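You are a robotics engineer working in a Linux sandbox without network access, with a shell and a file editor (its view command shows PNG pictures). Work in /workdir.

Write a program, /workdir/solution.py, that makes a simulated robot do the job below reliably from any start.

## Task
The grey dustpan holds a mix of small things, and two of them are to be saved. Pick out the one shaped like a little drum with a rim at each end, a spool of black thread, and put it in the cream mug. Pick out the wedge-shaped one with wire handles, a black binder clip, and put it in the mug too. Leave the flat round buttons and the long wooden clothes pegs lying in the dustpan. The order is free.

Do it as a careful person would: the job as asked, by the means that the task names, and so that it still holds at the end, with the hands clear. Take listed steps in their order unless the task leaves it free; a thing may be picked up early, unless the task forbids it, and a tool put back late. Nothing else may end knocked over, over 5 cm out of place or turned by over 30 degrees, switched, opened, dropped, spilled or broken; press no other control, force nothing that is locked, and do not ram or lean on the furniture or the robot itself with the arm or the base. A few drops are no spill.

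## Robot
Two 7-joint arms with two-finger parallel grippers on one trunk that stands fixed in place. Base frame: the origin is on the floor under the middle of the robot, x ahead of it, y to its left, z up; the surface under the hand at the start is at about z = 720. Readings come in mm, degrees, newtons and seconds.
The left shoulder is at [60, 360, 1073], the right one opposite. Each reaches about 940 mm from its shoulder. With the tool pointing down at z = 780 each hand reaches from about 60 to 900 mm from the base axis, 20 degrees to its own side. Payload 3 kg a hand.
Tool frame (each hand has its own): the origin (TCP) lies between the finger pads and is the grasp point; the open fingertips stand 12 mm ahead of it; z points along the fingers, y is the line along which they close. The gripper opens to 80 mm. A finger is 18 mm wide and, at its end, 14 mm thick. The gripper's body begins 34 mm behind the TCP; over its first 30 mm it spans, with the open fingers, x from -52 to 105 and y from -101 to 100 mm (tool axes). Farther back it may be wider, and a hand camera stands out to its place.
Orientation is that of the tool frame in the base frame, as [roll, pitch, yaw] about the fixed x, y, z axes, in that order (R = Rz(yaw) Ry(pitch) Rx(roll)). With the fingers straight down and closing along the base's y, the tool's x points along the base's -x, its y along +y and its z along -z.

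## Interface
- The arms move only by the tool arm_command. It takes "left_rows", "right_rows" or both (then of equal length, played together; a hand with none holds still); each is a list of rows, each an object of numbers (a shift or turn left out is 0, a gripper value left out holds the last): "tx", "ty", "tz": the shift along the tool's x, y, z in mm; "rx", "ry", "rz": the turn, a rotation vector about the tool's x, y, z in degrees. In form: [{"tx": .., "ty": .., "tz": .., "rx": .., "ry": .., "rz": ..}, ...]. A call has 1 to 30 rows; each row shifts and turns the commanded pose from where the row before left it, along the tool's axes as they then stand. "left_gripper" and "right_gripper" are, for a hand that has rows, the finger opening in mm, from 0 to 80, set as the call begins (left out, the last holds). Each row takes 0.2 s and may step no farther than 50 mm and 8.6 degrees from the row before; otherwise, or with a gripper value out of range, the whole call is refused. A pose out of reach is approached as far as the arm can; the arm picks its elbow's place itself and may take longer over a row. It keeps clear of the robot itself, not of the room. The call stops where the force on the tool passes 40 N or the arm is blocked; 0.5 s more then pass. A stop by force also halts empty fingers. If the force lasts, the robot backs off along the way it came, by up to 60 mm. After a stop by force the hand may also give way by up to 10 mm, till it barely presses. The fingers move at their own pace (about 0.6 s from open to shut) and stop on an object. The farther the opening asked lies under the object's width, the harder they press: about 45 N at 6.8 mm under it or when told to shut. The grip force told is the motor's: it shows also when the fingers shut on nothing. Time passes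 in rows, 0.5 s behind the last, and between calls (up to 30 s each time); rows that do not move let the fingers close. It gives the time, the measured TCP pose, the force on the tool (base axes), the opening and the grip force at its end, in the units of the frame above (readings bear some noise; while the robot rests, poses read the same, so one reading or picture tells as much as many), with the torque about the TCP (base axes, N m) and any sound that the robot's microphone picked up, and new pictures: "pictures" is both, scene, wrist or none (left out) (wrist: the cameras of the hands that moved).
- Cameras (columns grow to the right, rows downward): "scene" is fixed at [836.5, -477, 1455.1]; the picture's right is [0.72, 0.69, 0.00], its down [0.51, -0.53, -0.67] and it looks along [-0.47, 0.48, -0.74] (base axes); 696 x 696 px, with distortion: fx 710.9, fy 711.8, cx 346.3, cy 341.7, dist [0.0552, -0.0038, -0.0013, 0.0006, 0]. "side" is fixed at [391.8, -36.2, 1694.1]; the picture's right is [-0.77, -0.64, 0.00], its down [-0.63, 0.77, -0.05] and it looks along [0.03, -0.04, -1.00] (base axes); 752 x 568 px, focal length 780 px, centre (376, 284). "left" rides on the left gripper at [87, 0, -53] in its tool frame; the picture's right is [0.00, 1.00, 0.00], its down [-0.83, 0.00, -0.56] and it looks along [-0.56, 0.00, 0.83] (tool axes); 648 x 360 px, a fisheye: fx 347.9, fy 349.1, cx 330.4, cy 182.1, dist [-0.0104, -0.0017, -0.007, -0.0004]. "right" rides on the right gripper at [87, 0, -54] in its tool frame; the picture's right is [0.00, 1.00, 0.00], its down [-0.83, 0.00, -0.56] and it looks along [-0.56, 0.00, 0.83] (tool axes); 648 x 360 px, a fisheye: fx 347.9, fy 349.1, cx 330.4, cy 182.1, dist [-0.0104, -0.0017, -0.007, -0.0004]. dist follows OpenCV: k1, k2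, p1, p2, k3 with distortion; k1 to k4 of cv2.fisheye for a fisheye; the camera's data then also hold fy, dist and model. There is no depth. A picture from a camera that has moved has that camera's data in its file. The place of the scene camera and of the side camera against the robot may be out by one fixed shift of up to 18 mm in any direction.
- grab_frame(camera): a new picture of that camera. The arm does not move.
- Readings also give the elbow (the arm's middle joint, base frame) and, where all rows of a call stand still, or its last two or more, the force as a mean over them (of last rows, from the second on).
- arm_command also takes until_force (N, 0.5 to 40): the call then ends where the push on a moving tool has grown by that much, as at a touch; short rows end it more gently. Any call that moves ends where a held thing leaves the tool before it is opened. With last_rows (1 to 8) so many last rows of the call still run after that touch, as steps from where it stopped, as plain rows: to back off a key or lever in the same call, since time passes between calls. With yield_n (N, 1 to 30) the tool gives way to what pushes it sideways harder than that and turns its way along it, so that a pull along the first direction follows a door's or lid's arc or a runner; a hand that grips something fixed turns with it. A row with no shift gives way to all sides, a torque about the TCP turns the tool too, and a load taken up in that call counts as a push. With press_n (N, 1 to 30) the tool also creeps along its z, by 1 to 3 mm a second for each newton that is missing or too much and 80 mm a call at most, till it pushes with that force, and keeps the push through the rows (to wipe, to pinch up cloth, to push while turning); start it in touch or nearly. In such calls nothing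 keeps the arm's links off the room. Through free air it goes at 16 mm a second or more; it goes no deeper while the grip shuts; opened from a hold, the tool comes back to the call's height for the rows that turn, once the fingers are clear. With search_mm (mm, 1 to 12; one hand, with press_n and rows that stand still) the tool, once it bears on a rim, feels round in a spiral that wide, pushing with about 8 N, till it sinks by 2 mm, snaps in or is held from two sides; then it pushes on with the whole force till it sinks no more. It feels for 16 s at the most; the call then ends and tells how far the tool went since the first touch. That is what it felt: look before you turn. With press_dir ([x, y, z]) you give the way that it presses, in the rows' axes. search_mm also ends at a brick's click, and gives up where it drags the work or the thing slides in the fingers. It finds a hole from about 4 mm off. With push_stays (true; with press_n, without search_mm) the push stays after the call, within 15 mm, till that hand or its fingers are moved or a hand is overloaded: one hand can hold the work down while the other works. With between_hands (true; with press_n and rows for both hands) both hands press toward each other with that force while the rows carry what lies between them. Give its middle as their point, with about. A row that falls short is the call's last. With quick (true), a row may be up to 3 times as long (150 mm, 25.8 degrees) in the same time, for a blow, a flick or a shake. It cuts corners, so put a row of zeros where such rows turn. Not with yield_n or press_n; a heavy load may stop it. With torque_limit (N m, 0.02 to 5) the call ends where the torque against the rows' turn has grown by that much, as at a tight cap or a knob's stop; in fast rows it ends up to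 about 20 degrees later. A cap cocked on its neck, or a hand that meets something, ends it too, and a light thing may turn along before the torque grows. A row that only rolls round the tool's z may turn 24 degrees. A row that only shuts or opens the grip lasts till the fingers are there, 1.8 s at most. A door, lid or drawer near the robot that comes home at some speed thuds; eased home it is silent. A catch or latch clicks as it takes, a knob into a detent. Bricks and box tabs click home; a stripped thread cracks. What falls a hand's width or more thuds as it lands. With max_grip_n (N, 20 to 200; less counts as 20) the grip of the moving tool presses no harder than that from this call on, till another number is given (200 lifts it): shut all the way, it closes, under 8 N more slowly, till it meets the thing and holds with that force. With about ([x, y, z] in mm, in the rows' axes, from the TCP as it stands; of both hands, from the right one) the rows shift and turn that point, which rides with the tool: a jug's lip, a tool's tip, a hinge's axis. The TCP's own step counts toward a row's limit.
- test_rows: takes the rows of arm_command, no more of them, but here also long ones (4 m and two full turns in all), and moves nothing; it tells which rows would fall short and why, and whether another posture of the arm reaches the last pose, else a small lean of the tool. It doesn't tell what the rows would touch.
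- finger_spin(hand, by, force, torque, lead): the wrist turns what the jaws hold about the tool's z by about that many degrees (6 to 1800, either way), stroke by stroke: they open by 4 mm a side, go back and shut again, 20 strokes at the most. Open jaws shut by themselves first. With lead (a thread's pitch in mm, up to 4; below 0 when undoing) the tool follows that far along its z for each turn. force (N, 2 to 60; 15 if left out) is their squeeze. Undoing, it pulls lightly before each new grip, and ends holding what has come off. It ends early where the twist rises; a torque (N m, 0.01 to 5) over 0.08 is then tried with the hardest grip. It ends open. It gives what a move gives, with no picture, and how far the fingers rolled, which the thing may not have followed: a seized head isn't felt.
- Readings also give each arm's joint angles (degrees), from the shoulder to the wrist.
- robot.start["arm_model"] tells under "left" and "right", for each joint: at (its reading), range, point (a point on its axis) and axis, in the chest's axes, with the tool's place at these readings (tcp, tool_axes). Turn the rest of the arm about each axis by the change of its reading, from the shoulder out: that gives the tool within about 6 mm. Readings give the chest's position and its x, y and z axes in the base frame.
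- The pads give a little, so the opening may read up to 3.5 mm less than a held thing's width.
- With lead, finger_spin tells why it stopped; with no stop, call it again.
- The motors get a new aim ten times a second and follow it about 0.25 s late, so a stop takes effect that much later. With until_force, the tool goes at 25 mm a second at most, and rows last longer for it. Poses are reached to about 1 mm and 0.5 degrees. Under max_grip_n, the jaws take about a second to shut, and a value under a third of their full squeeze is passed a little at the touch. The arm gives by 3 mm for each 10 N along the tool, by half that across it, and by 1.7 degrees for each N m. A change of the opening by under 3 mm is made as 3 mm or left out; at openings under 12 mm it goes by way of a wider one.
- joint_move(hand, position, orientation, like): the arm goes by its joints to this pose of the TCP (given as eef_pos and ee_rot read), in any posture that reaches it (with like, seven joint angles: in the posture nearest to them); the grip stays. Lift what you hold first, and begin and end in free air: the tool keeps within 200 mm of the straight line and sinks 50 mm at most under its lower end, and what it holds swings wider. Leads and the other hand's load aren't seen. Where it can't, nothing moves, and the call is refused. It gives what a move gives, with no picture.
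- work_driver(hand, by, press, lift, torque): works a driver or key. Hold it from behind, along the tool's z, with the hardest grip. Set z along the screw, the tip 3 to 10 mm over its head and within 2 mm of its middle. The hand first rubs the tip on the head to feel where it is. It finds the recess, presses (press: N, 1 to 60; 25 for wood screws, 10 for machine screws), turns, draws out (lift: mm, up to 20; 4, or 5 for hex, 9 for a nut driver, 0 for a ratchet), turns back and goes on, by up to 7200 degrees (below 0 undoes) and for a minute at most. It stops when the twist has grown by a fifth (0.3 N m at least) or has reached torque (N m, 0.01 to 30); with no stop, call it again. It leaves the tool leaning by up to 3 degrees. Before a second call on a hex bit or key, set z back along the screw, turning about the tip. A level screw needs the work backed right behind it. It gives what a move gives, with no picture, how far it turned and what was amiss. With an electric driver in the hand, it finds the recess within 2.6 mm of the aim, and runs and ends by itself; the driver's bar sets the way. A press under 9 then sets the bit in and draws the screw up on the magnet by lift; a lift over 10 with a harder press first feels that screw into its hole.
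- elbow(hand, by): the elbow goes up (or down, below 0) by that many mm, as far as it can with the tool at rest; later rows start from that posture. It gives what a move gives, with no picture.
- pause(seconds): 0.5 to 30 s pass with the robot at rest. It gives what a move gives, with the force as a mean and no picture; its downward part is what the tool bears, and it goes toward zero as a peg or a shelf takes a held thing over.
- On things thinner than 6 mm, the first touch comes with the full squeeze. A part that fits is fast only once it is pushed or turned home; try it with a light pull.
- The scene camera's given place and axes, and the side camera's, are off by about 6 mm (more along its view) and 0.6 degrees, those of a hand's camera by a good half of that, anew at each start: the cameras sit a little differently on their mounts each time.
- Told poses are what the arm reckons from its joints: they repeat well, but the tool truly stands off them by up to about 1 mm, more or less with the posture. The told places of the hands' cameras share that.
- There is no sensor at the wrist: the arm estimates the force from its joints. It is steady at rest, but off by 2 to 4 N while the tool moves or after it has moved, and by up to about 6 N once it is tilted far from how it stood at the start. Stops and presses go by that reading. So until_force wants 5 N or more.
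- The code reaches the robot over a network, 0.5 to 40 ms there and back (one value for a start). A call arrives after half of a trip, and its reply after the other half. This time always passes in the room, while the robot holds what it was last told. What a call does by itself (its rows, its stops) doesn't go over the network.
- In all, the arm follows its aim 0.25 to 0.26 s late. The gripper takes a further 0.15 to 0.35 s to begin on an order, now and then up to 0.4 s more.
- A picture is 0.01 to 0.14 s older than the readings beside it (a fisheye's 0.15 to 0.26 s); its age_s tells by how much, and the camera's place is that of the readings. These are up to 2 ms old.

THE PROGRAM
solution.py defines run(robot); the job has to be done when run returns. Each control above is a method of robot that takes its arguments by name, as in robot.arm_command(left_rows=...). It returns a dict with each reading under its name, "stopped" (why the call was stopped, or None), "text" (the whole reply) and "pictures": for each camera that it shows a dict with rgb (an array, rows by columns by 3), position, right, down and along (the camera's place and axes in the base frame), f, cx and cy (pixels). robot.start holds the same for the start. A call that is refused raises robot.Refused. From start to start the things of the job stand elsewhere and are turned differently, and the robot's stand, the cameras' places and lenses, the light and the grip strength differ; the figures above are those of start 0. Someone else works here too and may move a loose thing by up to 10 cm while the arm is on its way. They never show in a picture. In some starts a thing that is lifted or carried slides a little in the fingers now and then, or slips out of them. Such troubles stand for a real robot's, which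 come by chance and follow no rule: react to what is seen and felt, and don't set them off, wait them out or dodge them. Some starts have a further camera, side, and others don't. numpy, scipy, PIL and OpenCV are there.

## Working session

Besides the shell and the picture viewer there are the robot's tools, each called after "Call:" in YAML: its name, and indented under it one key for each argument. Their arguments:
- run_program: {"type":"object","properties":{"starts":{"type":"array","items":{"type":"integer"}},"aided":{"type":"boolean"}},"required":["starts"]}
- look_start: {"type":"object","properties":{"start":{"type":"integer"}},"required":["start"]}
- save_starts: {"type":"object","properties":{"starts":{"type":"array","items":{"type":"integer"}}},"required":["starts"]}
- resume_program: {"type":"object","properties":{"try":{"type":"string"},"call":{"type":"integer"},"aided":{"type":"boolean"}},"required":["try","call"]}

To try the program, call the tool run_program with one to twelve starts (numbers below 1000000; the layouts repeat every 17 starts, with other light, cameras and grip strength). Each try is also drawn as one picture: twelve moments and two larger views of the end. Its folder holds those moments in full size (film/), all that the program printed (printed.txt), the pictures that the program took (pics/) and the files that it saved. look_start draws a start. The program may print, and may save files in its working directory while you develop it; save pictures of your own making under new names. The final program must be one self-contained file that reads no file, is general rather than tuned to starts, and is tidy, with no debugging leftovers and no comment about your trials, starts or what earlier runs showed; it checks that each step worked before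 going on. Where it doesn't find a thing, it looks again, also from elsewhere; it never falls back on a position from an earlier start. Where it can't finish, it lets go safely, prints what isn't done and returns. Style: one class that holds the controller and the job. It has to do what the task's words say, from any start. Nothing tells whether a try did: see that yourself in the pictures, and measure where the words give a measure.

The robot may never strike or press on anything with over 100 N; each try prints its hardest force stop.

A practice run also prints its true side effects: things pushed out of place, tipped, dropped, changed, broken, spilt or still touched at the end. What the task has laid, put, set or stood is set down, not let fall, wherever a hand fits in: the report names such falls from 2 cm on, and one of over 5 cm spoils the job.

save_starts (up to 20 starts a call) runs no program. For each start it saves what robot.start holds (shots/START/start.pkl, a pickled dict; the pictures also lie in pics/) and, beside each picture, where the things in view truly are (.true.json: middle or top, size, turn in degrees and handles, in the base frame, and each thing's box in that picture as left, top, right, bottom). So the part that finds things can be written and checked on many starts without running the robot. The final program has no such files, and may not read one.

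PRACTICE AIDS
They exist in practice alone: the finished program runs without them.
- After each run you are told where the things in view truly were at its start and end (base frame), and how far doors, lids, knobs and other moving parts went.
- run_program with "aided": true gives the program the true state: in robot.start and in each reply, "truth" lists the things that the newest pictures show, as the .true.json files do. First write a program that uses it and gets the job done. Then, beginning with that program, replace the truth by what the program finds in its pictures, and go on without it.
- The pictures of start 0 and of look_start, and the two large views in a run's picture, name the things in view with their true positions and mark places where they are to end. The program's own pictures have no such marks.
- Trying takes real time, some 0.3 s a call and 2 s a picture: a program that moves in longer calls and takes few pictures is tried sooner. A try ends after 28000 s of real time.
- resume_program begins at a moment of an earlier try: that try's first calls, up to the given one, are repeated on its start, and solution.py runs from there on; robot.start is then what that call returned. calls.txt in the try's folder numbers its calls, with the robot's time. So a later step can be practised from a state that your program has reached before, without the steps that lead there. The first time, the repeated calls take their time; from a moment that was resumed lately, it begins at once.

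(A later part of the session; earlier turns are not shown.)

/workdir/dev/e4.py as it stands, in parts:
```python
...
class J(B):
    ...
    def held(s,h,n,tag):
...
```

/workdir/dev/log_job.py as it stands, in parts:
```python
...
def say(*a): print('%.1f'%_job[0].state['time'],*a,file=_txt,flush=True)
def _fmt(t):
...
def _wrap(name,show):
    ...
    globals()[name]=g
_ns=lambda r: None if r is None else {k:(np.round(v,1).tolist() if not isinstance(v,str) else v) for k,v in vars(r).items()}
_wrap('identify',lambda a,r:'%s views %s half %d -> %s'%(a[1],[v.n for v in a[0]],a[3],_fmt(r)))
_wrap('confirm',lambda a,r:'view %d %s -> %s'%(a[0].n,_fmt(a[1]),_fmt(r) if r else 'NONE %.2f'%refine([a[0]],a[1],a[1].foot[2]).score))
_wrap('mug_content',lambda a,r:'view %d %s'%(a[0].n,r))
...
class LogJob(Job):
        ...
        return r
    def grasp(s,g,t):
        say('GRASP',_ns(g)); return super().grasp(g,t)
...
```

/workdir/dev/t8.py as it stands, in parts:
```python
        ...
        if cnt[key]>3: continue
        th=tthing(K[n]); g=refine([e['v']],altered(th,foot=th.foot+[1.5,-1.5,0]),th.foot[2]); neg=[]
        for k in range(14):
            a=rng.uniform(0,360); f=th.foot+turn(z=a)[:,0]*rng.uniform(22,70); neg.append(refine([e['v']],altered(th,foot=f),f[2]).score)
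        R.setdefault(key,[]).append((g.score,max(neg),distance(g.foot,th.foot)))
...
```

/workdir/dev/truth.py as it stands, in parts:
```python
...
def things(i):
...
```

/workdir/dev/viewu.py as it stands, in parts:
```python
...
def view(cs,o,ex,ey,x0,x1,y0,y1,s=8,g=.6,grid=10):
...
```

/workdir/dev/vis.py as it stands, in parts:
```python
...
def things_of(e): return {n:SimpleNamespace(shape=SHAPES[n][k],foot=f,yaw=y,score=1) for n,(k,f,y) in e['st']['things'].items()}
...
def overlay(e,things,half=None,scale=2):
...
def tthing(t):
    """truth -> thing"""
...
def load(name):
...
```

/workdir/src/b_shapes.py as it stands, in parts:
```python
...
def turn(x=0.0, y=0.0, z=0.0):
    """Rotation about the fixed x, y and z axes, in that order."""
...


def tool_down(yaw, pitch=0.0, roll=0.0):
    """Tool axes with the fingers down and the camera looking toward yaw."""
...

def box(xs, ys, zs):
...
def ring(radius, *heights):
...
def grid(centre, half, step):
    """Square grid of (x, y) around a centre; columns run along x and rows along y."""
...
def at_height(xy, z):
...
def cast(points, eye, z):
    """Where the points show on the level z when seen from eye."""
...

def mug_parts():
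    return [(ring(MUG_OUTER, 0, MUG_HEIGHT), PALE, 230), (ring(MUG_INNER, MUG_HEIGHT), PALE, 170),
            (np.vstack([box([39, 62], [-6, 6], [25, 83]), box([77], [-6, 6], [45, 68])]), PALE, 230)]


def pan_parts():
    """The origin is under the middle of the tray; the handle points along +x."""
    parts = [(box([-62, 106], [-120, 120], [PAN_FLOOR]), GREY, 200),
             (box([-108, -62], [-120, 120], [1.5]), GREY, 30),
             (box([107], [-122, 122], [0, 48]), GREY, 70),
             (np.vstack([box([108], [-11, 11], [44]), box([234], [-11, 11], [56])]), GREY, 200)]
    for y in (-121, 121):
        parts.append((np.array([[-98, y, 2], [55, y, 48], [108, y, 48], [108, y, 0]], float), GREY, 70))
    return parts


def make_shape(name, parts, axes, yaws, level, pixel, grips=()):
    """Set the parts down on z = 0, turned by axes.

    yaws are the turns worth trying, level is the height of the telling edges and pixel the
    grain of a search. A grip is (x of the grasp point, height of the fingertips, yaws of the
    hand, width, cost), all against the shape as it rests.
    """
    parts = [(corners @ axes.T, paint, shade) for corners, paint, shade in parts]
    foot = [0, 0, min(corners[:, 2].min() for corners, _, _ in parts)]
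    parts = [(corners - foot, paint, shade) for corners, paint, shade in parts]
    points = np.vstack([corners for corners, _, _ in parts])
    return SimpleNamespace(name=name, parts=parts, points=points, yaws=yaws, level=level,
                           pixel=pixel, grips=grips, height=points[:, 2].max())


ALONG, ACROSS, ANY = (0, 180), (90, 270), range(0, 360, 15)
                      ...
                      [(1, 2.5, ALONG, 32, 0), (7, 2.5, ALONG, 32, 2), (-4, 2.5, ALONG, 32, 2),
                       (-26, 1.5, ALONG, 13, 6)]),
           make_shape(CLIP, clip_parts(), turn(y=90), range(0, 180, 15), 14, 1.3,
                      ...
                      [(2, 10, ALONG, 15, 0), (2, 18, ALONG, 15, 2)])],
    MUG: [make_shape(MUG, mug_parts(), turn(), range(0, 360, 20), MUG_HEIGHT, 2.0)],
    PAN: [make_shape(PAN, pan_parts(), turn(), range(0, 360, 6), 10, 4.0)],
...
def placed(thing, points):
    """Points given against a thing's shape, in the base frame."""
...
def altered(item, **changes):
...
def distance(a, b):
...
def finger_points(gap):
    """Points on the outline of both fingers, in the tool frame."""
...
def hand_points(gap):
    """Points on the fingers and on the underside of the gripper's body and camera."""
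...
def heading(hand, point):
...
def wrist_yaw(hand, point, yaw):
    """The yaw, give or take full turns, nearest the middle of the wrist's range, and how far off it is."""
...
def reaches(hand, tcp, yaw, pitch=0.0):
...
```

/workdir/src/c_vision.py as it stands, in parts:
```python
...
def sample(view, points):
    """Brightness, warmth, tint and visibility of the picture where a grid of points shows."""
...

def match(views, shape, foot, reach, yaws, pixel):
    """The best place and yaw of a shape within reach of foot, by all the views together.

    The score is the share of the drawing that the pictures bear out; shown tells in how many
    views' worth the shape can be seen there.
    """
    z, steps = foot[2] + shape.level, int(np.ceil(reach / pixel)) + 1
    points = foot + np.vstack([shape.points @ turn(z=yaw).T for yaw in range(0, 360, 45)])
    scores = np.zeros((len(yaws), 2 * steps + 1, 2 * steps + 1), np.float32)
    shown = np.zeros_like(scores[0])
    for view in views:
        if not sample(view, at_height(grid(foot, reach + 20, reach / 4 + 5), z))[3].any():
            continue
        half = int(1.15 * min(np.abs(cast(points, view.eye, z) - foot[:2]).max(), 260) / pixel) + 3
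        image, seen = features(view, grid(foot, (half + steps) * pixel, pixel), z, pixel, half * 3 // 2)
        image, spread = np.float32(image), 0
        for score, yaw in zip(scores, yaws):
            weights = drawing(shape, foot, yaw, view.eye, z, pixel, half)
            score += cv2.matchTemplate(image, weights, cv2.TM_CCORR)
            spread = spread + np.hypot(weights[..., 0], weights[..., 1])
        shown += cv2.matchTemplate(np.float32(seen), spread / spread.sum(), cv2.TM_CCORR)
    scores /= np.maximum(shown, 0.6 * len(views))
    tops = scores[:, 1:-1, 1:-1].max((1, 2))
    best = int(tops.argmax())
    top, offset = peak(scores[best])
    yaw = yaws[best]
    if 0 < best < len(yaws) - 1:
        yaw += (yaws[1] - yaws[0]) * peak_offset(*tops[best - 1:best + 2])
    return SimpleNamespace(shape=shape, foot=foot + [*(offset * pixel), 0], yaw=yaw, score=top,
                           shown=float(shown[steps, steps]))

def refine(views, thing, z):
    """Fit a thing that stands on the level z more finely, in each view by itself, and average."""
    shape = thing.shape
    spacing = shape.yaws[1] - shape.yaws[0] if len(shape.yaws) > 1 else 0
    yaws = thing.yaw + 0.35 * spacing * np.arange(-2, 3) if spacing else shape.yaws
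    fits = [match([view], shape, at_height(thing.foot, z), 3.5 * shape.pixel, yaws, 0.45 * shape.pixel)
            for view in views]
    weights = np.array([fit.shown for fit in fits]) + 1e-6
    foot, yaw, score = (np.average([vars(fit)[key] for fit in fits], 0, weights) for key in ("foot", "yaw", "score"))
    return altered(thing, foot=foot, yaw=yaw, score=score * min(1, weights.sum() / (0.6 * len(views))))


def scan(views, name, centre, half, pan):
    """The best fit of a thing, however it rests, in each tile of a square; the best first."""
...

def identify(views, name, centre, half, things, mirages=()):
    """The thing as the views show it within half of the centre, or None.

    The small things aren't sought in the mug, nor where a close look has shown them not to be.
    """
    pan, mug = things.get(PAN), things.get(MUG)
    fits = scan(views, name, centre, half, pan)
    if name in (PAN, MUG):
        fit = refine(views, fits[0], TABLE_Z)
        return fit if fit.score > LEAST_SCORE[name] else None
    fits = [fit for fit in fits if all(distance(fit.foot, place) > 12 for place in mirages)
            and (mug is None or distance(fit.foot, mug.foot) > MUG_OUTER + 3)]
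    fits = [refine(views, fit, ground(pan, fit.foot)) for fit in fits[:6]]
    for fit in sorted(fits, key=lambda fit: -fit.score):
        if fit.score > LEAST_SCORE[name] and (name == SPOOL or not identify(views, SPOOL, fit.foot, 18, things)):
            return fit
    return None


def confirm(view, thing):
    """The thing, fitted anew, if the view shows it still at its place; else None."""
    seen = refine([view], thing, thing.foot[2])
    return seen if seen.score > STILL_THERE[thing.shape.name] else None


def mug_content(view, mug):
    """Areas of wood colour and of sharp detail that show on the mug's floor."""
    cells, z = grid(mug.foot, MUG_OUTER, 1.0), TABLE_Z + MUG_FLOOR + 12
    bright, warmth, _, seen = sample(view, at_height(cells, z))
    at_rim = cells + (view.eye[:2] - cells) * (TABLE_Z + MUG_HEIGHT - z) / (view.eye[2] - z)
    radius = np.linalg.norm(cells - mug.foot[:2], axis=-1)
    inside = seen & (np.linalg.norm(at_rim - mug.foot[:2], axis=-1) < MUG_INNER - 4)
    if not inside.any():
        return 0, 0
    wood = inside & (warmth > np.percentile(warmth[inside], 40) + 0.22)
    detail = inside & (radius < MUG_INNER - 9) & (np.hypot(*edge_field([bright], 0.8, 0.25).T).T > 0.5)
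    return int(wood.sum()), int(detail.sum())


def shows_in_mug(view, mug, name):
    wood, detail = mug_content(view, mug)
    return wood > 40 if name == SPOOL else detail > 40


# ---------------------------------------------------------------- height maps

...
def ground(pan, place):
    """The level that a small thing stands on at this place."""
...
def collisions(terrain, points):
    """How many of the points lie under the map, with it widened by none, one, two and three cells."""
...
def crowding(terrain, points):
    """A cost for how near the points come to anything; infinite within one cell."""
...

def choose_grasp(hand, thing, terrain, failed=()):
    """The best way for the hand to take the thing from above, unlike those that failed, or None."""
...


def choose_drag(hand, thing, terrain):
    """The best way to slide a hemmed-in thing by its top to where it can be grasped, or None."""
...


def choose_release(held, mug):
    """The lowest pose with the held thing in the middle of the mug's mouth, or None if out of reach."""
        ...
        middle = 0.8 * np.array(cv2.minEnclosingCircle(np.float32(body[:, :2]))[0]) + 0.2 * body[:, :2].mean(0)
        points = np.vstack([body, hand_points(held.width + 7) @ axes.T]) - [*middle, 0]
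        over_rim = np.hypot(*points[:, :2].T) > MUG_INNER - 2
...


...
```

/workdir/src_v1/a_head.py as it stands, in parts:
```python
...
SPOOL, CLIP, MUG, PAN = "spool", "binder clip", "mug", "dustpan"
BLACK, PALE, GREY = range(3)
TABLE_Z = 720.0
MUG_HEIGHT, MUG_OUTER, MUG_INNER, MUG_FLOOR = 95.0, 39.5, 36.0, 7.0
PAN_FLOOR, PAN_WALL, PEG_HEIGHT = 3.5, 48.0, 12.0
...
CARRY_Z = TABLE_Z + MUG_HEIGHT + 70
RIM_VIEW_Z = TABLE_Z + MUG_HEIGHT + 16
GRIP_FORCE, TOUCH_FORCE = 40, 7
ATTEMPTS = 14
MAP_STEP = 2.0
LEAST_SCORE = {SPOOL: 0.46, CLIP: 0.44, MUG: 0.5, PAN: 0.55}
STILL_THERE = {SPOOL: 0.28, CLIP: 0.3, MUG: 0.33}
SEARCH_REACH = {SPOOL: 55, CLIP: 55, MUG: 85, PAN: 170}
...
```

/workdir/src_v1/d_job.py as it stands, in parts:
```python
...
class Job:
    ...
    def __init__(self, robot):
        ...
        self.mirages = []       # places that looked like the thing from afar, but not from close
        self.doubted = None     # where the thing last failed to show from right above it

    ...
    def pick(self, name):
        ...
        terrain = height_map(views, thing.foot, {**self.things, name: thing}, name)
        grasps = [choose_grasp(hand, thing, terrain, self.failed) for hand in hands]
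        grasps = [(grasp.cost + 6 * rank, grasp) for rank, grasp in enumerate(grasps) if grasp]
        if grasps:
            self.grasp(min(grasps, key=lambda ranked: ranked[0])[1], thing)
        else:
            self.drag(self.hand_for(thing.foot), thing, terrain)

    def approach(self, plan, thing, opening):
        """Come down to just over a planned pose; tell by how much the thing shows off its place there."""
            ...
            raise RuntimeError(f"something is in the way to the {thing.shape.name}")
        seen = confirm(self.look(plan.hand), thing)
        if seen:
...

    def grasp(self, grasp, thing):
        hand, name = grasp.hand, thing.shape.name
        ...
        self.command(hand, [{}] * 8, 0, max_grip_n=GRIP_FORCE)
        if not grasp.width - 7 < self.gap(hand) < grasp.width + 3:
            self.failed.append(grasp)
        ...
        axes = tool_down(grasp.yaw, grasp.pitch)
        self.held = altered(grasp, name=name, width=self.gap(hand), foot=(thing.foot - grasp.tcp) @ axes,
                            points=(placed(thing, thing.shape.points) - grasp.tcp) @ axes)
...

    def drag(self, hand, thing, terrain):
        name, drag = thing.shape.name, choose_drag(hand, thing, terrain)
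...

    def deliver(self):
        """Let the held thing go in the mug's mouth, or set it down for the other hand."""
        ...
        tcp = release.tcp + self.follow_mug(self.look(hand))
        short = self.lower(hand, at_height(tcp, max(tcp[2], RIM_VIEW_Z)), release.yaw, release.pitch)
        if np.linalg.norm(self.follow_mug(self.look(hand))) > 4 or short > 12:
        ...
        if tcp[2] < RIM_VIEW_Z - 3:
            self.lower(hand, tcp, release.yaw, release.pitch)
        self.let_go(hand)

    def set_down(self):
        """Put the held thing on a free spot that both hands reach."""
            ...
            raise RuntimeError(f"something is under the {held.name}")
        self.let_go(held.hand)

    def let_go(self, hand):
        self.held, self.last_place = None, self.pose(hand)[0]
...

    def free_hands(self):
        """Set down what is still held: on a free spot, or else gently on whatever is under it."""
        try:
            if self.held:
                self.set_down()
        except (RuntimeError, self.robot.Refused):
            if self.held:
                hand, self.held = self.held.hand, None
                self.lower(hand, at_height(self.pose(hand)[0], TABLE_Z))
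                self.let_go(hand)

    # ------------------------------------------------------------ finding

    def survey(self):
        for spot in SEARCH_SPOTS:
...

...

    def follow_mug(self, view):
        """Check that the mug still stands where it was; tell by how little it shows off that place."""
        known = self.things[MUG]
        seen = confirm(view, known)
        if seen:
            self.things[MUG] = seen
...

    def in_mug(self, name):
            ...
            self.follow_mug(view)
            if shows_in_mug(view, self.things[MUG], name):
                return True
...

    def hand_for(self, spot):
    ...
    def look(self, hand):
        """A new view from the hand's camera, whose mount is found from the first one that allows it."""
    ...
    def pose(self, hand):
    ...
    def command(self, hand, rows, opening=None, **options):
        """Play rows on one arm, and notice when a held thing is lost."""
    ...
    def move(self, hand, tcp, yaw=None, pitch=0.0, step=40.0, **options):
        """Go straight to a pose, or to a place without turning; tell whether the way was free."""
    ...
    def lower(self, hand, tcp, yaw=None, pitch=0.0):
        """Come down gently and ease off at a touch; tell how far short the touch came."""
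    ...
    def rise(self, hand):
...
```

```bash
cat /tmp/bash_jobs.1000/4e934d7f037e/stdout /tmp/bash_jobs.1000/4e934d7f037e/stderr; cd /workdir/dev; python3 - <<'P'
import pickle,numpy as np
R=pickle.load(open('b3.pkl','rb'))
for c,r in R:
    if c['inside'] or max(x[1] for x in r)>.42:
        print(c['name'],c['tag'],'k%d'%c['t'][1],np.round(c['t'][2]),'true',' '.join('%.2f'%x[0] for x in r),'| false',' '.join('%.2f%s'%(x[1],'' if x[1]<.4 else np.round(x[2]).astype(int)) for x in r))
P
```

```text
var 0 over true [0.   0.   0.39 0.47 0.48 0.49 0.49 0.52 0.53 0.54 0.54 0.54]
          false [0.49 0.48 0.47 0.47 0.46 0.45 0.45 0.45 0.44 0.43 0.43 0.43]
var 0 clos true [0.45 0.49 0.54 0.57 0.61 0.61 0.63 0.64 0.65]
          false [0.35 0.34 0.34 0.   0.   0.   0.   0.   0.   0.   0.   0.  ]
var 1 over true [0.48 0.49 0.52 0.53 0.53 0.54 0.54 0.54 0.54 0.55 0.56 0.57]
          false [0.48 0.47 0.46 0.45 0.45 0.45 0.45 0.44 0.43 0.43 0.42 0.42]
var 1 clos true [0.49 0.53 0.57 0.6  0.61 0.62 0.63 0.65 0.65]
          false [0.34 0.34 0.32 0.   0.   0.   0.   0.   0.   0.   0.   0.  ]
var 2 over true [0.48 0.49 0.52 0.53 0.53 0.54 0.54 0.54 0.54 0.55 0.56 0.57]
          false [0.48 0.48 0.47 0.46 0.45 0.45 0.44 0.43 0.43 0.43 0.43 0.42]
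var 2 clos true [0.49 0.53 0.57 0.6  0.61 0.62 0.63 0.65 0.65]
          false [0.39 0.34 0.34 0.   0.   0.   0.   0.   0.   0.   0.   0.  ]
var 4 over true [0.   0.   0.48 0.49 0.49 0.51 0.52 0.53 0.53 0.54 0.54 0.54]
          false [0.48 0.48 0.47 0.46 0.45 0.45 0.44 0.44 0.44 0.43 0.43 0.42]
var 4 clos true [0.46 0.49 0.57 0.58 0.61 0.62 0.63 0.65 0.65]
          false [0.41 0.34 0.34 0.   0.   0.   0.   0.   0.   0.   0.   0.  ]

real	13m40.777s
user	26m37.536s
sys	0m1.749s
start11:0 over k0 [665. 140. 724.] true 0.54 0.54 0.54 0.54 | false 0.40[706 210] 0.39 0.40[510 206] 0.39
start11:2 over k0 [665. 140. 724.] true 0.00 0.00 0.00 0.00 | false 0.43[504  -8] 0.36 0.34 0.34
start11:4 clos k0 [665. 140. 724.] true 0.63 0.63 0.63 0.63 | false 0.00 0.00 0.00 0.00
start11:8 over k0 [665. 140. 724.] true 0.56 0.56 0.56 0.56 | false 0.42[578 133] 0.42[578 133] 0.42[578 133] 0.42[578 133]
start11:90 over k0 [665. 140. 724.] true 0.57 0.57 0.57 0.57 | false 0.43[577 133] 0.43[577 133] 0.43[577 133] 0.43[577 133]
start11:134 over k0 [665. 140. 724.] true 0.00 0.00 0.00 0.00 | false 0.46[ 517 -437] 0.46[ 517 -437] 0.46[ 517 -437] 0.46[ 517 -437]
start4:0 over k0 [615. 190. 724.] true 0.61 0.61 0.61 0.61 | false 0.45[528 182] 0.45[528 182] 0.45[528 182] 0.45[528 182]
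start4:8 over k0 [615. 190. 724.] true 0.00 0.00 0.00 0.00 | false 0.47[451  46] 0.45[451  47] 0.43[452  50] 0.48[452  46]
start4:10 over k0 [615. 190. 724.] true 0.00 0.00 0.00 0.00 | false 0.48[326   8] 0.48[326   8] 0.48[326   8] 0.48[326   8]
start4:20 clos k0 [615. 190. 724.] true 0.64 0.65 0.65 0.65 | false 0.00 0.00 0.00 0.00
start4:24 over k0 [615. 190. 724.] true 0.39 0.53 0.53 0.53 | false 0.41[528 182] 0.45[462 256] 0.48[462 256] 0.44[462 257]
start4:34 over k0 [ 540. -121.  720.] true 0.61 0.61 0.61 0.61 | false 0.00 0.00 0.00 0.00
start4:36 clos k0 [ 540. -121.  720.] true 0.65 0.65 0.65 0.65 | false 0.00 0.00 0.00 0.00
start4:40 over k1 [ 490. -112.  720.] true 0.48 0.48 0.48 0.48 | false 0.41[472  44] 0.41[471  45] 0.00 0.00
start4:42 clos k1 [ 490. -112.  720.] true 0.49 0.49 0.49 0.49 | false 0.00 0.00 0.00 0.00
start4:45 over k1 [ 490. -112.  720.] true 0.49 0.49 0.49 0.49 | false 0.45[347  -1] 0.45[347  -1] 0.45[347  -1] 0.45[347  -1]
start4:50 over k1 [ 490. -112.  720.] true 0.54 0.54 0.54 0.54 | false 0.41[452  37] 0.39 0.41[453  43] 0.41[453  43]
start4:99 over k1 [ 490. -112.  720.] true 0.00 0.00 0.00 0.00 | false 0.44[526 183] 0.44[526 183] 0.44[526 183] 0.44[526 183]
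start4:123 over k1 [ 490. -112.  720.] true 0.00 0.00 0.00 0.00 | false 0.47[367   5] 0.47[367   5] 0.47[367   5] 0.47[367   5]
start12:0 over k0 [665.  90. 724.] true 0.52 0.52 0.52 0.52 | false 0.41[577  91] 0.41[577  91] 0.41[577  91] 0.41[577  91]
start12:4 clos k0 [665.  90. 724.] true 0.61 0.62 0.62 0.62 | false 0.00 0.00 0.00 0.00
start12:8 over k0 [666. 141. 724.] true 0.62 0.62 0.62 0.62 | false 0.43[579  82] 0.43[579  82] 0.43[579  82] 0.43[579  82]
start12:10 clos k0 [666. 141. 724.] true 0.54 0.60 0.60 0.58 | false 0.00 0.00 0.00 0.00
start12:14 over k0 [667. 117. 724.] true 0.54 0.54 0.54 0.54 | false 0.39 0.41[511 157] 0.39 0.40[507 157]
start12:16 clos k0 [667. 117. 724.] true 0.57 0.57 0.57 0.57 | false 0.00 0.00 0.00 0.00
start15:0 over k0 [665.  90. 724.] true 0.53 0.53 0.53 0.53 | false 0.39 0.37 0.38 0.39
start15:4 clos k0 [665.  90. 724.] true 0.61 0.61 0.61 0.61 | false 0.00 0.00 0.00 0.00
start15:8 over k0 [680. 135. 724.] true 0.49 0.57 0.57 0.51 | false 0.41[577  83] 0.41[577  83] 0.41[577  83] 0.41[577  83]
start15:10 clos k0 [680. 135. 724.] true 0.45 0.53 0.53 0.46 | false 0.00 0.00 0.00 0.00
start15:13 over k0 [680. 135. 724.] true 0.47 0.54 0.54 0.49 | false 0.42[512 158] 0.37 0.39 0.40
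start15:41 over k0 [680. 135. 724.] true 0.00 0.00 0.00 0.00 | false 0.49[502 -61] 0.40 0.40[503 -57] 0.40[503 -57]
start15:71 over k0 [680. 135. 724.] true 0.00 0.00 0.00 0.00 | false 0.42[ 517 -487] 0.42[ 517 -487] 0.42[ 517 -487] 0.42[ 517 -487]
start15:82 over k0 [680. 135. 724.] true 0.00 0.55 0.55 0.00 | false 0.45[512 158] 0.40[512 -53] 0.40[504 -52] 0.44[506 157]
start15:130 over k0 [680. 135. 724.] true 0.00 0.57 0.57 0.00 | false 0.41[512 158] 0.42[511 -52] 0.43[508 -52] 0.41[506 157]
```

```bash
cd /workdir && python3 - <<'P'
def sub(p,a,b):
    s=open(p).read(); assert s.count(a)==1,(p,a,s.count(a)); open(p,'w').write(s.replace(a,b))
def between(p,a,b,new):
    s=open(p).read(); i=s.index(a); j=s.index(b,i); open(p,'w').write(s[:i]+new+s[j:])
B,C,D,A='src/b_shapes.py','src/c_vision.py','src/d_job.py','src/a_head.py'
between(B,'def mug_parts','def pan_parts','''def mug_parts():
    """The handle points along +x."""
    bow = [box([x - 5, x + 5], [-6, 6], [z - 5, z + 5])
           for x, z in ((42, 78), (58, 78), (69, 67), (71, 52), (66, 38), (55, 28), (42, 26))]
    return [(ring(MUG_OUTER, 0, MUG_HEIGHT), PALE, 230), (ring(MUG_INNER, MUG_HEIGHT), PALE, 170),
            *((np.vstack(pair), PALE, 230) for pair in zip(bow, bow[1:]))]


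''')
sub(B,'''def make_shape(name, parts, axes, yaws, level, pixel, grips=()):''','''def pan_walls():
    """The dustpan's walls and the comb on its back, with some room for error."""
    slope = ((-110, 0), (55, PAN_WALL), (110, PAN_WALL), (110, 0))
    return [box([104, 111], [-124, 124], [0, PAN_WALL]), box([94, 111], [-124, 124], [PAN_WALL]),
            *(np.array([[x, side * y, z] for y in (118, 125) for x, z in slope]) for side in (-1, 1))]


def make_shape(name, parts, axes, yaws, level, pixel, grips=(), ledges=()):''')
sub(B,'''    hand, width, cost), all against the shape as it rests.
''','''    hand, width, cost), all against the shape as it rests. Ledges are points, besides the top,
    that a fingertip can press on to slide it.
''')
sub(B,'''    return SimpleNamespace(name=name, parts=parts, points=points, yaws=yaws, level=level,
                           pixel=pixel, grips=grips, height=points[:, 2].max())''','''    return SimpleNamespace(name=name, parts=parts, points=points, yaws=yaws, level=level, pixel=pixel,
                           grips=grips, ledges=np.array([(0, 0, points[:, 2].max()), *ledges]))''')
sub(B,'''                       (-26, 1.5, ALONG, 13, 6)]),''','''                       (-26, 1.5, ALONG, 13, 6)], [(-28, 0, 6)]),''')
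between(C,'def identify','def mug_content','''def identify(views, name, centre, half, things, mirages=()):
    """The thing as the views show it within half of the centre, or None.

    The small things aren't sought in the mug, nor where a close look has shown them not to be;
    the clip not on the spool or the dustpan's dark walls either.
    """
    pan = things.get(PAN)
    if name in (PAN, MUG):
        fit = refine(views, scan(views, name, centre, half, pan)[0], TABLE_Z)
        return fit if fit.score > LEAST_SCORE[name] else None
    screens = [place + ring(18, 0, 15) for place in mirages]
    screens += [placed(things[other], things[other].shape.parts[0][0])
                for other in (MUG, SPOOL) if other in things and other != name]
    if pan and name == CLIP:
        screens += [placed(pan, wall) for wall in pan_walls()]
    screened = [altered(view, screens=screens) for view in views]
    fits = [refine(screened, fit, ground(pan, fit.foot)) for fit in scan(screened, name, centre, half, pan)[:6]]
    for fit in sorted(fits, key=lambda fit: -fit.score):
        if fit.score > LEAST_SCORE[name] and (name == SPOOL or not identify(views, SPOOL, fit.foot, 18, things)):
            return fit
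    return None


''')
between(C,'def mug_content','# ---------------------------------------------------------------- height maps','''def mug_content(view, mug):
    """How much area in the mug shows as the spool's wooden ends and as the clip's dark body."""
    cells, z = grid(mug.foot, MUG_OUTER, 1.0), TABLE_Z + MUG_FLOOR + 12
    bright, warmth, _, seen = sample(view, at_height(cells, z))
    at_rim = cast(at_height(cells, z).reshape(-1, 3), view.eye, TABLE_Z + MUG_HEIGHT).reshape(cells.shape)
    inside = seen & (np.linalg.norm(at_rim - mug.foot[:2], axis=-1) < MUG_INNER - 4)
    middle = inside & (np.linalg.norm(cells - mug.foot[:2], axis=-1) < MUG_INNER - 11)
    if not middle.any():
        return {SPOOL: 0, CLIP: 0}
    shade = bright - np.percentile(bright[middle], 70)
    masks = {SPOOL: inside & (warmth > np.median(warmth[inside]) + 0.22) & (shade > -0.9),
             CLIP: middle & (shade < -0.4)}
    return {name: int(cv2.morphologyEx(np.uint8(mask), cv2.MORPH_OPEN, np.ones((3, 3))).sum())
            for name, mask in masks.items()}


''')
between(C,'def choose_drag','def choose_release','''def choose_touches(hand, thing, terrain):
    """The ways to set the shut fingers on a thing, the best first."""
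    fingers, touches = hand_points(0), []
    for ledge, aside, yaw, pitch in product(thing.shape.ledges, [np.zeros(3), *ring(7, 0)[::3]],
                                            range(0, 360, 45), (0, 15, -15, 30, -30)):
        point = placed(thing, ledge + aside)
        yaw = wrist_yaw(hand, point, thing.yaw + yaw)[0]
        offsets = fingers @ tool_down(yaw, pitch).T
        tcp = point - offsets[offsets[:, 2] < offsets[:, 2].min() + 1].mean(0)
        cost = crowding(terrain, tcp + offsets) + 0.2 * abs(pitch) + 0.4 * np.linalg.norm(aside)
        if cost < np.inf and reaches(hand, tcp, yaw, pitch):
            touches.append(SimpleNamespace(hand=hand, tcp=tcp, yaw=yaw, pitch=pitch, points=tcp + offsets, cost=cost))
    return sorted(touches, key=lambda touch: touch.cost)


def choose_drag(hand, thing, terrain, failed):
    """The best way to slide a hemmed-in thing to where it can be grasped, unlike those that failed, or None."""
    touches, body = choose_touches(hand, thing, terrain)[:40], placed(thing, thing.shape.points) + [0, 0, 2]
    drags, touching = [], collisions(terrain, body)[0]
    for way, length in product(range(0, 360, 20), (18, 32, 48)) if touches else ():
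        path = np.linspace(0, length, 6)[1:, None] * turn(z=way)[:, 0]
        if any(collisions(terrain, body + shift)[0] > touching for shift in path):
            continue
        grasp = choose_grasp(hand, altered(thing, foot=thing.foot + path[-1]), terrain, [])
        for touch in touches if grasp else ():
            if reaches(hand, touch.tcp + path[-1], touch.yaw, touch.pitch):
                cost = max(crowding(terrain, touch.points + shift) for shift in path[::2])
                cost += touch.cost + grasp.cost + 0.05 * length + repeats(touch, failed)
                drags.append(altered(touch, shift=path[-1], cost=cost))
    return min((drag for drag in drags if drag.cost < np.inf), key=lambda drag: drag.cost, default=None)


''')
between(C,'def choose_grasp','def choose_touches','''def repeats(plan, failed):
    """A cost for being like the plans that failed."""
    return 8 * sum(distance(plan.tcp, other.tcp) < 12 and abs((plan.yaw - other.yaw + 90) % 180 - 90) < 25
                   for other in failed)


def choose_grasp(hand, thing, terrain, failed):
    """The best way for the hand to take the thing from above, unlike those that failed, or None."""
    grasps = []
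    for (x, tips, yaws, width, cost), spare in product(thing.shape.grips, (7, 4)):
        points = np.vstack([hand_points(width + 2 * spare), finger_points(width + 4)])
        for yaw, pitch in product(yaws, (0, 12, -12, 24, -24)):
            point = placed(thing, np.array([x, 0, tips]))
            yaw, swing = wrist_yaw(hand, point, thing.yaw + yaw)
            offsets = points @ tool_down(yaw, pitch).T
            tcp = point - [0, 0, offsets[:, 2].min()]
            if reaches(hand, tcp, yaw, pitch):
                awkward = 0.15 * abs(pitch) + 0.005 * (swing + abs(yaw - heading(hand, tcp))) + 7 - spare
                grasp = SimpleNamespace(hand=hand, tcp=tcp, yaw=yaw, pitch=pitch, width=width, opening=width + 2 * spare)
                grasp.cost = cost + awkward + repeats(grasp, failed) + crowding(terrain, tcp + offsets)
                grasps.append(grasp)
    return min((grasp for grasp in grasps if grasp.cost < np.inf), key=lambda grasp: grasp.cost, default=None)


''')
sub(C,'hand_points(held.width + 7)','hand_points(held.width + 5)')
sub(A,'CLIP: 0.44, MUG: 0.5','CLIP: 0.42, MUG: 0.5')
sub(A,'ATTEMPTS = 14','ATTEMPTS = 24\nLEAST_AREA = 60')
# job
sub(D,'''        grasps = [choose_grasp(hand, thing, terrain, self.failed) for hand in hands]
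        grasps = [(grasp.cost + 6 * rank, grasp) for rank, grasp in enumerate(grasps) if grasp]
        if grasps:
            self.grasp(min(grasps, key=lambda ranked: ranked[0])[1], thing)
        else:
            self.drag(self.hand_for(thing.foot), thing, terrain)
''','''        for choose, act in ((choose_grasp, self.grasp), (choose_drag, self.drag)):
            plans = [plan for hand in hands if (plan := choose(hand, thing, terrain, self.failed))]
            if plans:
                act(min(plans, key=lambda plan: plan.cost + 6 * hands.index(plan.hand)), thing)
                return
        raise RuntimeError(f"there is no room for the fingers at the {name}")
''')
between(D,'        seen = confirm(self.look(plan.hand), thing)','    def grasp','''        seen = self.recheck(self.look(plan.hand), thing)
        if not seen:
            raise RuntimeError(f"the {thing.shape.name} seems to have moved")
        return seen.foot - thing.foot

''')
sub(D,'grasp.width - 7 < self.gap(hand)','grasp.width / 2 < self.gap(hand)')
sub(D,' width=self.gap(hand),','')
between(D,'    def drag','    def deliver','''    def drag(self, drag, thing):
        hand = drag.hand
        tcp = drag.tcp + self.approach(drag, thing, 0) / 2
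        self.failed.append(drag)
        free = self.move(hand, tcp - [0, 0, 5], step=5, until_force=5)
        if free or self.pose(hand)[0][2] > tcp[2] + 11:
            raise RuntimeError(f"the top of the {thing.shape.name} wasn't felt")
        self.move(hand, self.pose(hand)[0] + drag.shift, step=4, press_n=3)
        self.rise(hand)

''')
between(D,'    def let_go','    def free_hands','''    def let_go(self):
        hand, width = self.held.hand, self.held.width
        self.held, self.last_place = None, self.pose(hand)[0]
        gap = self.gap(hand)
        for wider in (5, 12):
            self.command(hand, [{}] * 7, max(gap + 2, width) + wider)
            if self.gap(hand) > gap + 4:
                break
        self.rise(hand)

''')
s=open(D).read()
s=s.replace('self.let_go(held.hand)','self.let_go()').replace('''            self.lower(hand, tcp, release.yaw, release.pitch)
        self.let_go(hand)''','''            self.lower(hand, tcp, release.yaw, release.pitch)
        self.let_go()''')
open(D,'w').write(s)
between(D,'    def free_hands','    # ------------------------------------------------------------ finding','''    def free_hands(self):
        """Set down what is still held: on a free spot, or else gently on whatever is under it."""
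        for put in (self.set_down, self.put_below):
            try:
                if self.held:
                    put()
            except (RuntimeError, self.robot.Refused) as why:
                print(f"While letting go: {why}.")

    def put_below(self):
        self.lower(self.held.hand, at_height(self.pose(self.held.hand)[0], TABLE_Z))
        self.let_go()

''')
sub(D,'''        seen = confirm(view, known)
''','''        seen = self.recheck(view, known)
''')
sub(D,'''    def follow_mug(self, view):''','''    def recheck(self, view, thing):
        """The thing, fitted anew, if the view shows it still at its place; else None.

        One that failed to show before and was then found at the same place again is taken to be there.
        """
        seen = refine([view], thing, thing.foot[2])
        if seen.score > STILL_THERE[thing.shape.name]:
            return seen
        doubted, self.doubted = self.doubted, thing.foot
        return thing if doubted is not None and distance(doubted, thing.foot) < 5 else None

    def follow_mug(self, view):''')
sub(D,'if shows_in_mug(view, self.things[MUG], name):','if mug_content(view, self.things[MUG])[name] > LEAST_AREA:')
sub(D,'# where the thing last failed to show from right above it','# where a thing last failed to show from right above it')
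P
cd dev && cat > t13.py <<'P'
from vis import *
ims=[]
for r,idx in (('008_start13',(2,3,16,17)),('008_start15',(2,8)),('007_start11',(114,115))):
    L=load(r)
    for i in idx:
        e=L[i]; m=tthing(e['known']['mug']); g=refine([e['v']],m,720); print(r,i,g.score,g.foot-m.foot,g.yaw-m.yaw)
        im=overlay(e,[altered(g,yaw=m.yaw)],half=230,scale=2); ims.append(im)
    if r!='007_start11':
        g=identify([L[2]['v'],L[3]['v']],MUG,m.foot,110,{}); print('  id',g.yaw,m.yaw,g.score)
cv2.imwrite('m.png',np.vstack([np.hstack(ims[:4]),np.hstack(ims[4:])]))
for r,i in (('008_start12',26),('008_start14',10),('008_start15',77),('008_start15',144),('007_start7',58)):
    e=load(r)[i]; print(mug_content(e['v'],refine([e['v']],things_of(e)[MUG],720)))
P
OMP_NUM_THREADS=1 python3 t13.py
```

```text
008_start13 2 0.7662815451622009 [-0.41 -2.01  0.  ] 0.8296863585710526
008_start13 3 0.6179028749465942 [ 1.13 -2.75  0.  ] -1.0269588977098465
008_start13 16 0.6673128604888916 [-0.76 -1.71  0.  ] 1.323945313692093
008_start13 17 0.28700247563557263 [-0.86 -2.06  0.  ] 5.750032722949975
  id 195.29205977485722 -58.0 0.6611612809005546
008_start15 2 0.7538752555847168 [ 1.77 -1.96  0.  ] -1.6854778081178665
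008_start15 8 0.686786413192749 [-0.79 -3.52  0.  ] -1.079986646771431
  id 180.22864669189113 30.0 0.6640726416701244
007_start11 114 0.622982919216156 [-0.69 -0.74  0.  ] 0.06234603747725487
007_start11 115 0.3398344680452994 [-0.76 -0.68  0.  ] 1.6853381395339966
{'spool': 0, 'binder clip': 672}
{'spool': 0, 'binder clip': 597}
{'spool': 0, 'binder clip': 0}
{'spool': 661, 'binder clip': 706}
{'spool': 0, 'binder clip': 762}
```

View /workdir/dev/m.png

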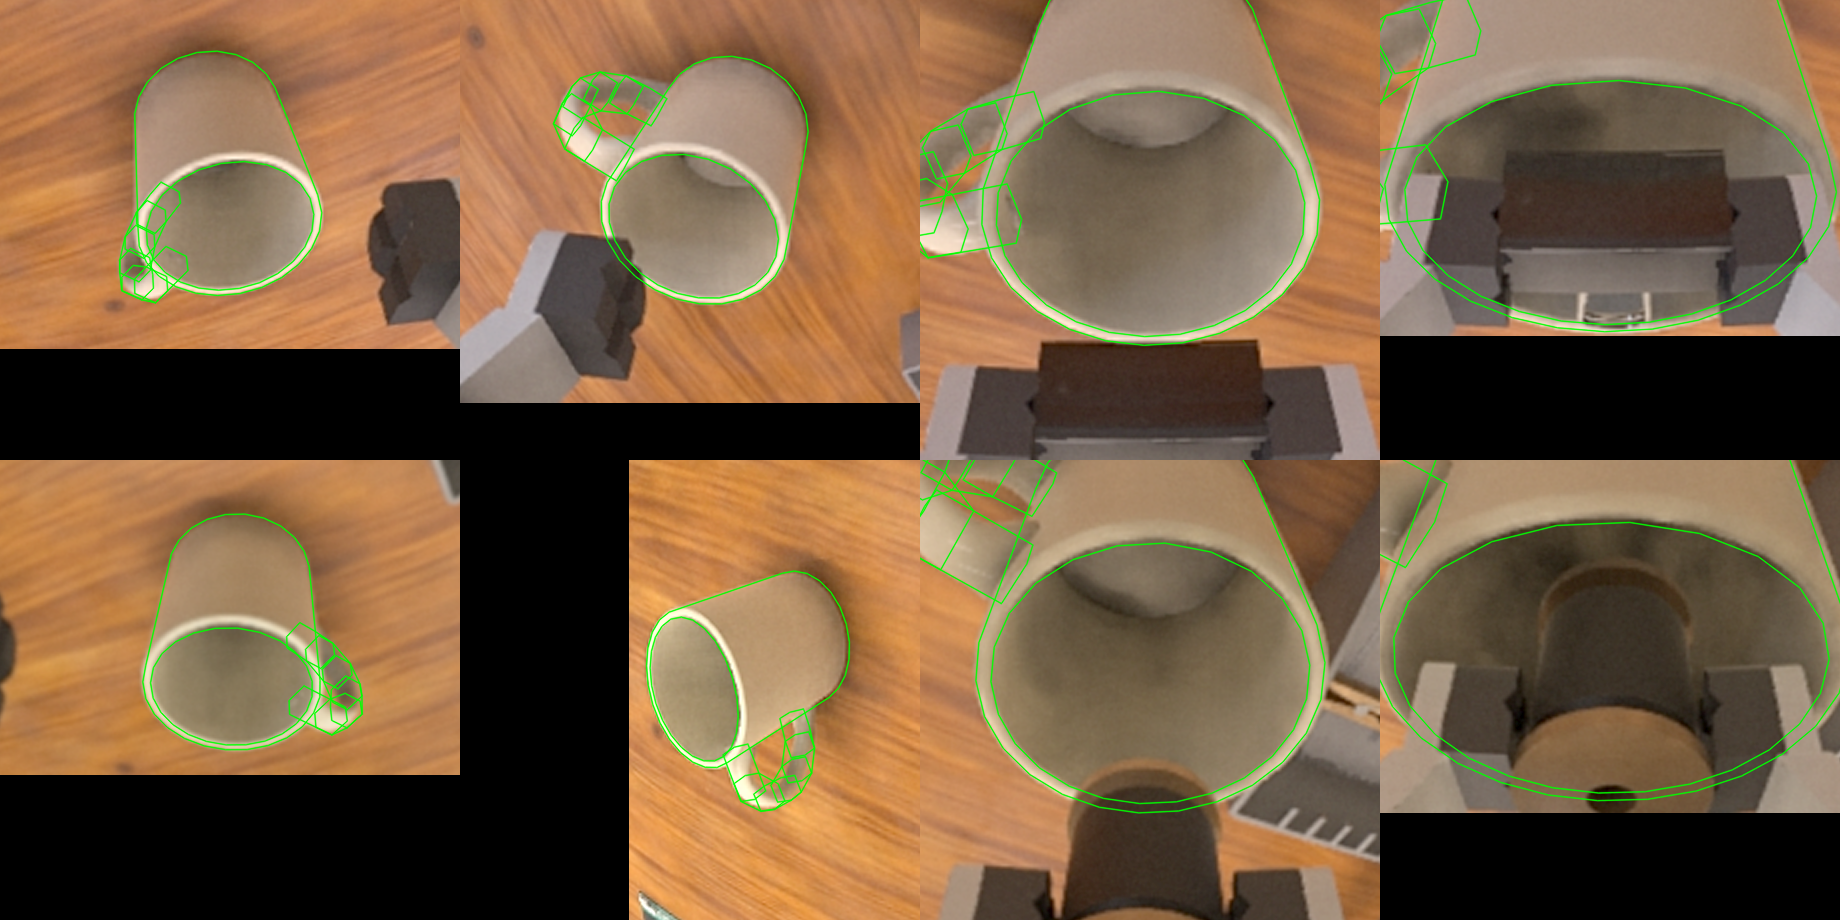

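```bash
cd /workdir && python3 - <<'P'
def sub(p,a,b):
    s=open(p).read(); assert s.count(a)==1,(p,a,s.count(a)); open(p,'w').write(s.replace(a,b))
B,C,D,A='src/b_shapes.py','src/c_vision.py','src/d_job.py','src/a_head.py'
sub(B,'range(0, 360, 20), MUG_HEIGHT','range(0, 360, 8), MUG_HEIGHT')
sub(C,'def match(views, shape, foot, reach, yaws, pixel):','def match(views, shape, foot, reach, yaws, pixel, share=0.6):')
sub(C,'''    The score is the share of the drawing that the pictures bear out; shown tells in how many
    views' worth the shape can be seen there.''','''    The score tells how much of the drawing the pictures bear out, and falls off where less than
    the given share of it is in sight; shown tells in how many views' worth it can be seen.''')
sub(C,'np.maximum(shown, 0.6 * len(views))','np.maximum(shown, share * len(views))')
sub(C,'def refine(views, thing, z):','def refine(views, thing, z, share=0.6):')
sub(C,'yaws, 0.45 * shape.pixel)','yaws, 0.45 * shape.pixel, share)')
sub(C,'weights.sum() / (0.6 * len(views))','weights.sum() / (share * len(views))')
P
cd dev && sed -e 's/th.foot\[2\]); neg/th.foot[2],SH); neg/; s/,f\[2\]).score/,f[2],SH).score/; s/^R={}/R={}; SH=float(os.environ["SH"])/' t8.py > t8b.py && (SH=0.3 OMP_NUM_THREADS=1 python3 t8b.py 005_start1 005_start3 005_start5 007_start11 007_start4 007_start7 008_start12 008_start13 008_start14 008_start15 > a.txt & SH=0.6 OMP_NUM_THREADS=1 python3 t8b.py 005_start1 005_start3 005_start5 007_start11 007_start4 007_start7 008_start12 008_start13 008_start14 008_start15 > b.txt; wait); cat a.txt; echo; cat b.txt
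```

```text
binder clip0 
 pos [0.35 0.37 0.38 0.39 0.39 0.4  0.43 0.43 0.43 0.44 0.45 0.45 0.48 0.53 0.54 0.54 0.69 0.7  0.71 0.72 0.74 0.75] 
 neg [0.3  0.27 0.25 0.24 0.23 0.23 0.22 0.2 ] 
 err [3.28 3.28 3.02 2.86 2.66 2.22 1.8  1.8 ]
mug high 
 pos [0.53 0.55 0.56 0.62 0.65 0.65 0.67 0.67 0.67 0.67 0.68 0.69 0.7  0.7  0.72 0.73 0.73] 
 neg [0.38 0.37 0.32 0.32 0.29 0.28 0.28 0.28] 
 err [2.89 2.51 2.5  2.5  1.86 1.76 1.61 1.42]
mug in 
 pos [0.65 0.67 0.68 0.69 0.69 0.7  0.7  0.71 0.73 0.74] 
 neg [0.25 0.23 0.23 0.2  0.18 0.18 0.15 0.15] 
 err [3.17 2.39 1.87 1.53 1.33 1.28 0.78 0.78]
mug low 
 pos [0.52 0.55 0.55 0.56 0.56 0.57 0.58 0.59 0.6  0.6  0.61 0.61 0.62 0.62 0.63 0.65 0.66 0.66 0.67 0.67] 
 neg [0.41 0.41 0.35 0.33 0.32 0.31 0.27 0.27] 
 err [2.38 2.3  2.29 2.24 1.99 1.77 1.65 1.6 ]
thread spool0 
 pos [0.67 0.7  0.7  0.71 0.71 0.72 0.73 0.73 0.73 0.73 0.74 0.74 0.74 0.74 0.75 0.75 0.75 0.76 0.77 0.77 0.77 0.78 0.78 0.81] 
 neg [0.29 0.28 0.27 0.24 0.2  0.2  0.19 0.16] 
 err [1.75 1.67 1.62 1.45 1.14 1.03 0.91 0.91]
thread spool1 
 pos [0.42 0.44 0.45] 
 neg [0.17 0.12 0.1 ] 
 err [2.99 2.99 2.28]

binder clip0 
 pos [0.35 0.37 0.38 0.39 0.39 0.4  0.43 0.43 0.43 0.44 0.45 0.45 0.48 0.53 0.54 0.54 0.69 0.7  0.71 0.72 0.74 0.75] 
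 neg [0.3  0.27 0.25 0.24 0.23 0.23 0.22 0.2 ] 
 err [3.28 3.28 3.02 2.86 2.66 2.22 1.8  1.8 ]
mug high 
 pos [0.53 0.55 0.56 0.62 0.65 0.65 0.67 0.67 0.67 0.67 0.68 0.69 0.7  0.7  0.72 0.73 0.73] 
 neg [0.38 0.37 0.32 0.31 0.29 0.28 0.28 0.26] 
 err [2.89 2.51 2.5  2.5  1.86 1.76 1.61 1.42]
mug in 
 pos [0.65 0.67 0.68 0.69 0.69 0.7  0.7  0.71 0.73 0.74] 
 neg [0.25 0.23 0.23 0.2  0.18 0.18 0.15 0.15] 
 err [3.17 2.39 1.87 1.53 1.33 1.28 0.78 0.78]
mug low 
 pos [0.26 0.28 0.28 0.29 0.31 0.33 0.46 0.55 0.56 0.57 0.58 0.6  0.6  0.61 0.62 0.64 0.64 0.65 0.65 0.65] 
 neg [0.41 0.34 0.31 0.31 0.3  0.29 0.27 0.26] 
 err [2.38 2.29 2.24 1.99 1.79 1.66 1.65 1.59]
thread spool0 
 pos [0.67 0.7  0.7  0.71 0.71 0.72 0.73 0.73 0.73 0.73 0.74 0.74 0.74 0.74 0.75 0.75 0.75 0.76 0.77 0.77 0.77 0.78 0.78 0.81] 
 neg [0.27 0.21 0.2  0.18 0.16 0.16 0.16 0.14] 
 err [1.75 1.67 1.62 1.45 1.14 1.03 0.91 0.91]
thread spool1 
 pos [0.31 0.33 0.34] 
 neg [0.15 0.1  0.08] 
 err [3.05 3.04 2.34]
```

```bash
cd /workdir && python3 - <<'P'
def sub(p,a,b):
    s=open(p).read(); assert s.count(a)==1,(p,a,s.count(a)); open(p,'w').write(s.replace(a,b))
def between(p,a,b,new):
    s=open(p).read(); i=s.index(a); j=s.index(b,i); open(p,'w').write(s[:i]+new+s[j:])
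B,C,D,A='src/b_shapes.py','src/c_vision.py','src/d_job.py','src/a_head.py'
sub(A,'RIM_VIEW_Z = TABLE_Z + MUG_HEIGHT + 16\n','')
sub(A,'{SPOOL: 0.28, CLIP: 0.3, MUG: 0.33}','{SPOOL: 0.35, CLIP: 0.32, MUG: 0.45}')
between(D,'        short = self.lower(hand, at_height(tcp, max','    def set_down','''        short = self.lower(hand, tcp, release.yaw, release.pitch)
        if np.linalg.norm(self.follow_mug(self.look(hand))) > 4 or short > 25:
            raise RuntimeError(f"the {name} isn't in the mug's mouth")
        self.let_go()

''')
between(C,'def identify','def mug_content','''def screened(views, name, things, mirages=()):
    """The views without what would only mislead a search for the spool or the clip."""
    screens = [place + ring(18, 0, 15) for place in mirages]
    for other in {CLIP: (MUG, SPOOL), SPOOL: (MUG,)}.get(name, ()):
        if other in things:
            screens.append(placed(things[other], things[other].shape.parts[0][0]))
    if name == CLIP and PAN in things:
        screens += [placed(things[PAN], wall) for wall in pan_walls()]
    return [altered(view, screens=screens) for view in views]


def identify(views, name, centre, half, things, mirages=()):
    """The thing as the views show it within half of the centre, or None."""
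    pan = things.get(PAN)
    if name in (PAN, MUG):
        fit = refine(views, scan(views, name, centre, half, pan)[0], TABLE_Z)
        return fit if fit.score > LEAST_SCORE[name] else None
    clear = screened(views, name, things, mirages)
    fits = [refine(clear, fit, ground(pan, fit.foot)) for fit in scan(clear, name, centre, half, pan)[:6]]
    for fit in sorted(fits, key=lambda fit: -fit.score):
        if fit.score > LEAST_SCORE[name] and (name == SPOOL or not identify(views, SPOOL, fit.foot, 18, things)):
            return fit
    return None


''')
sub(D,'seen = refine([view], thing, thing.foot[2])','seen = refine(screened([view], thing.shape.name, self.things), thing, thing.foot[2], share=0.3)')
L='dev/log_job.py'
s=open(L).read(); i=s.index("_wrap('confirm'"); j=s.index("\n",i); s=s[:i]+s[j+1:]
s=s.replace("    def grasp(s,g,t):","""    def recheck(s,v,t):
        r=super().recheck(v,t); say('  recheck view',v.n,_fmt(t),'->','KEPT' if r is t else _fmt(r),'' if r and r is not t else '%.2f'%refine(screened([v],t.shape.name,s.things),t,t.foot[2],.3).score); return r
    def grasp(s,g,t):""")
s=s.replace("for k,v in vars(r).items()}","for k,v in vars(r).items() if k!='points'}")
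open(L,'w').write(s)
P
dev/build.sh log_job
```

```text
1020 solution.py
```

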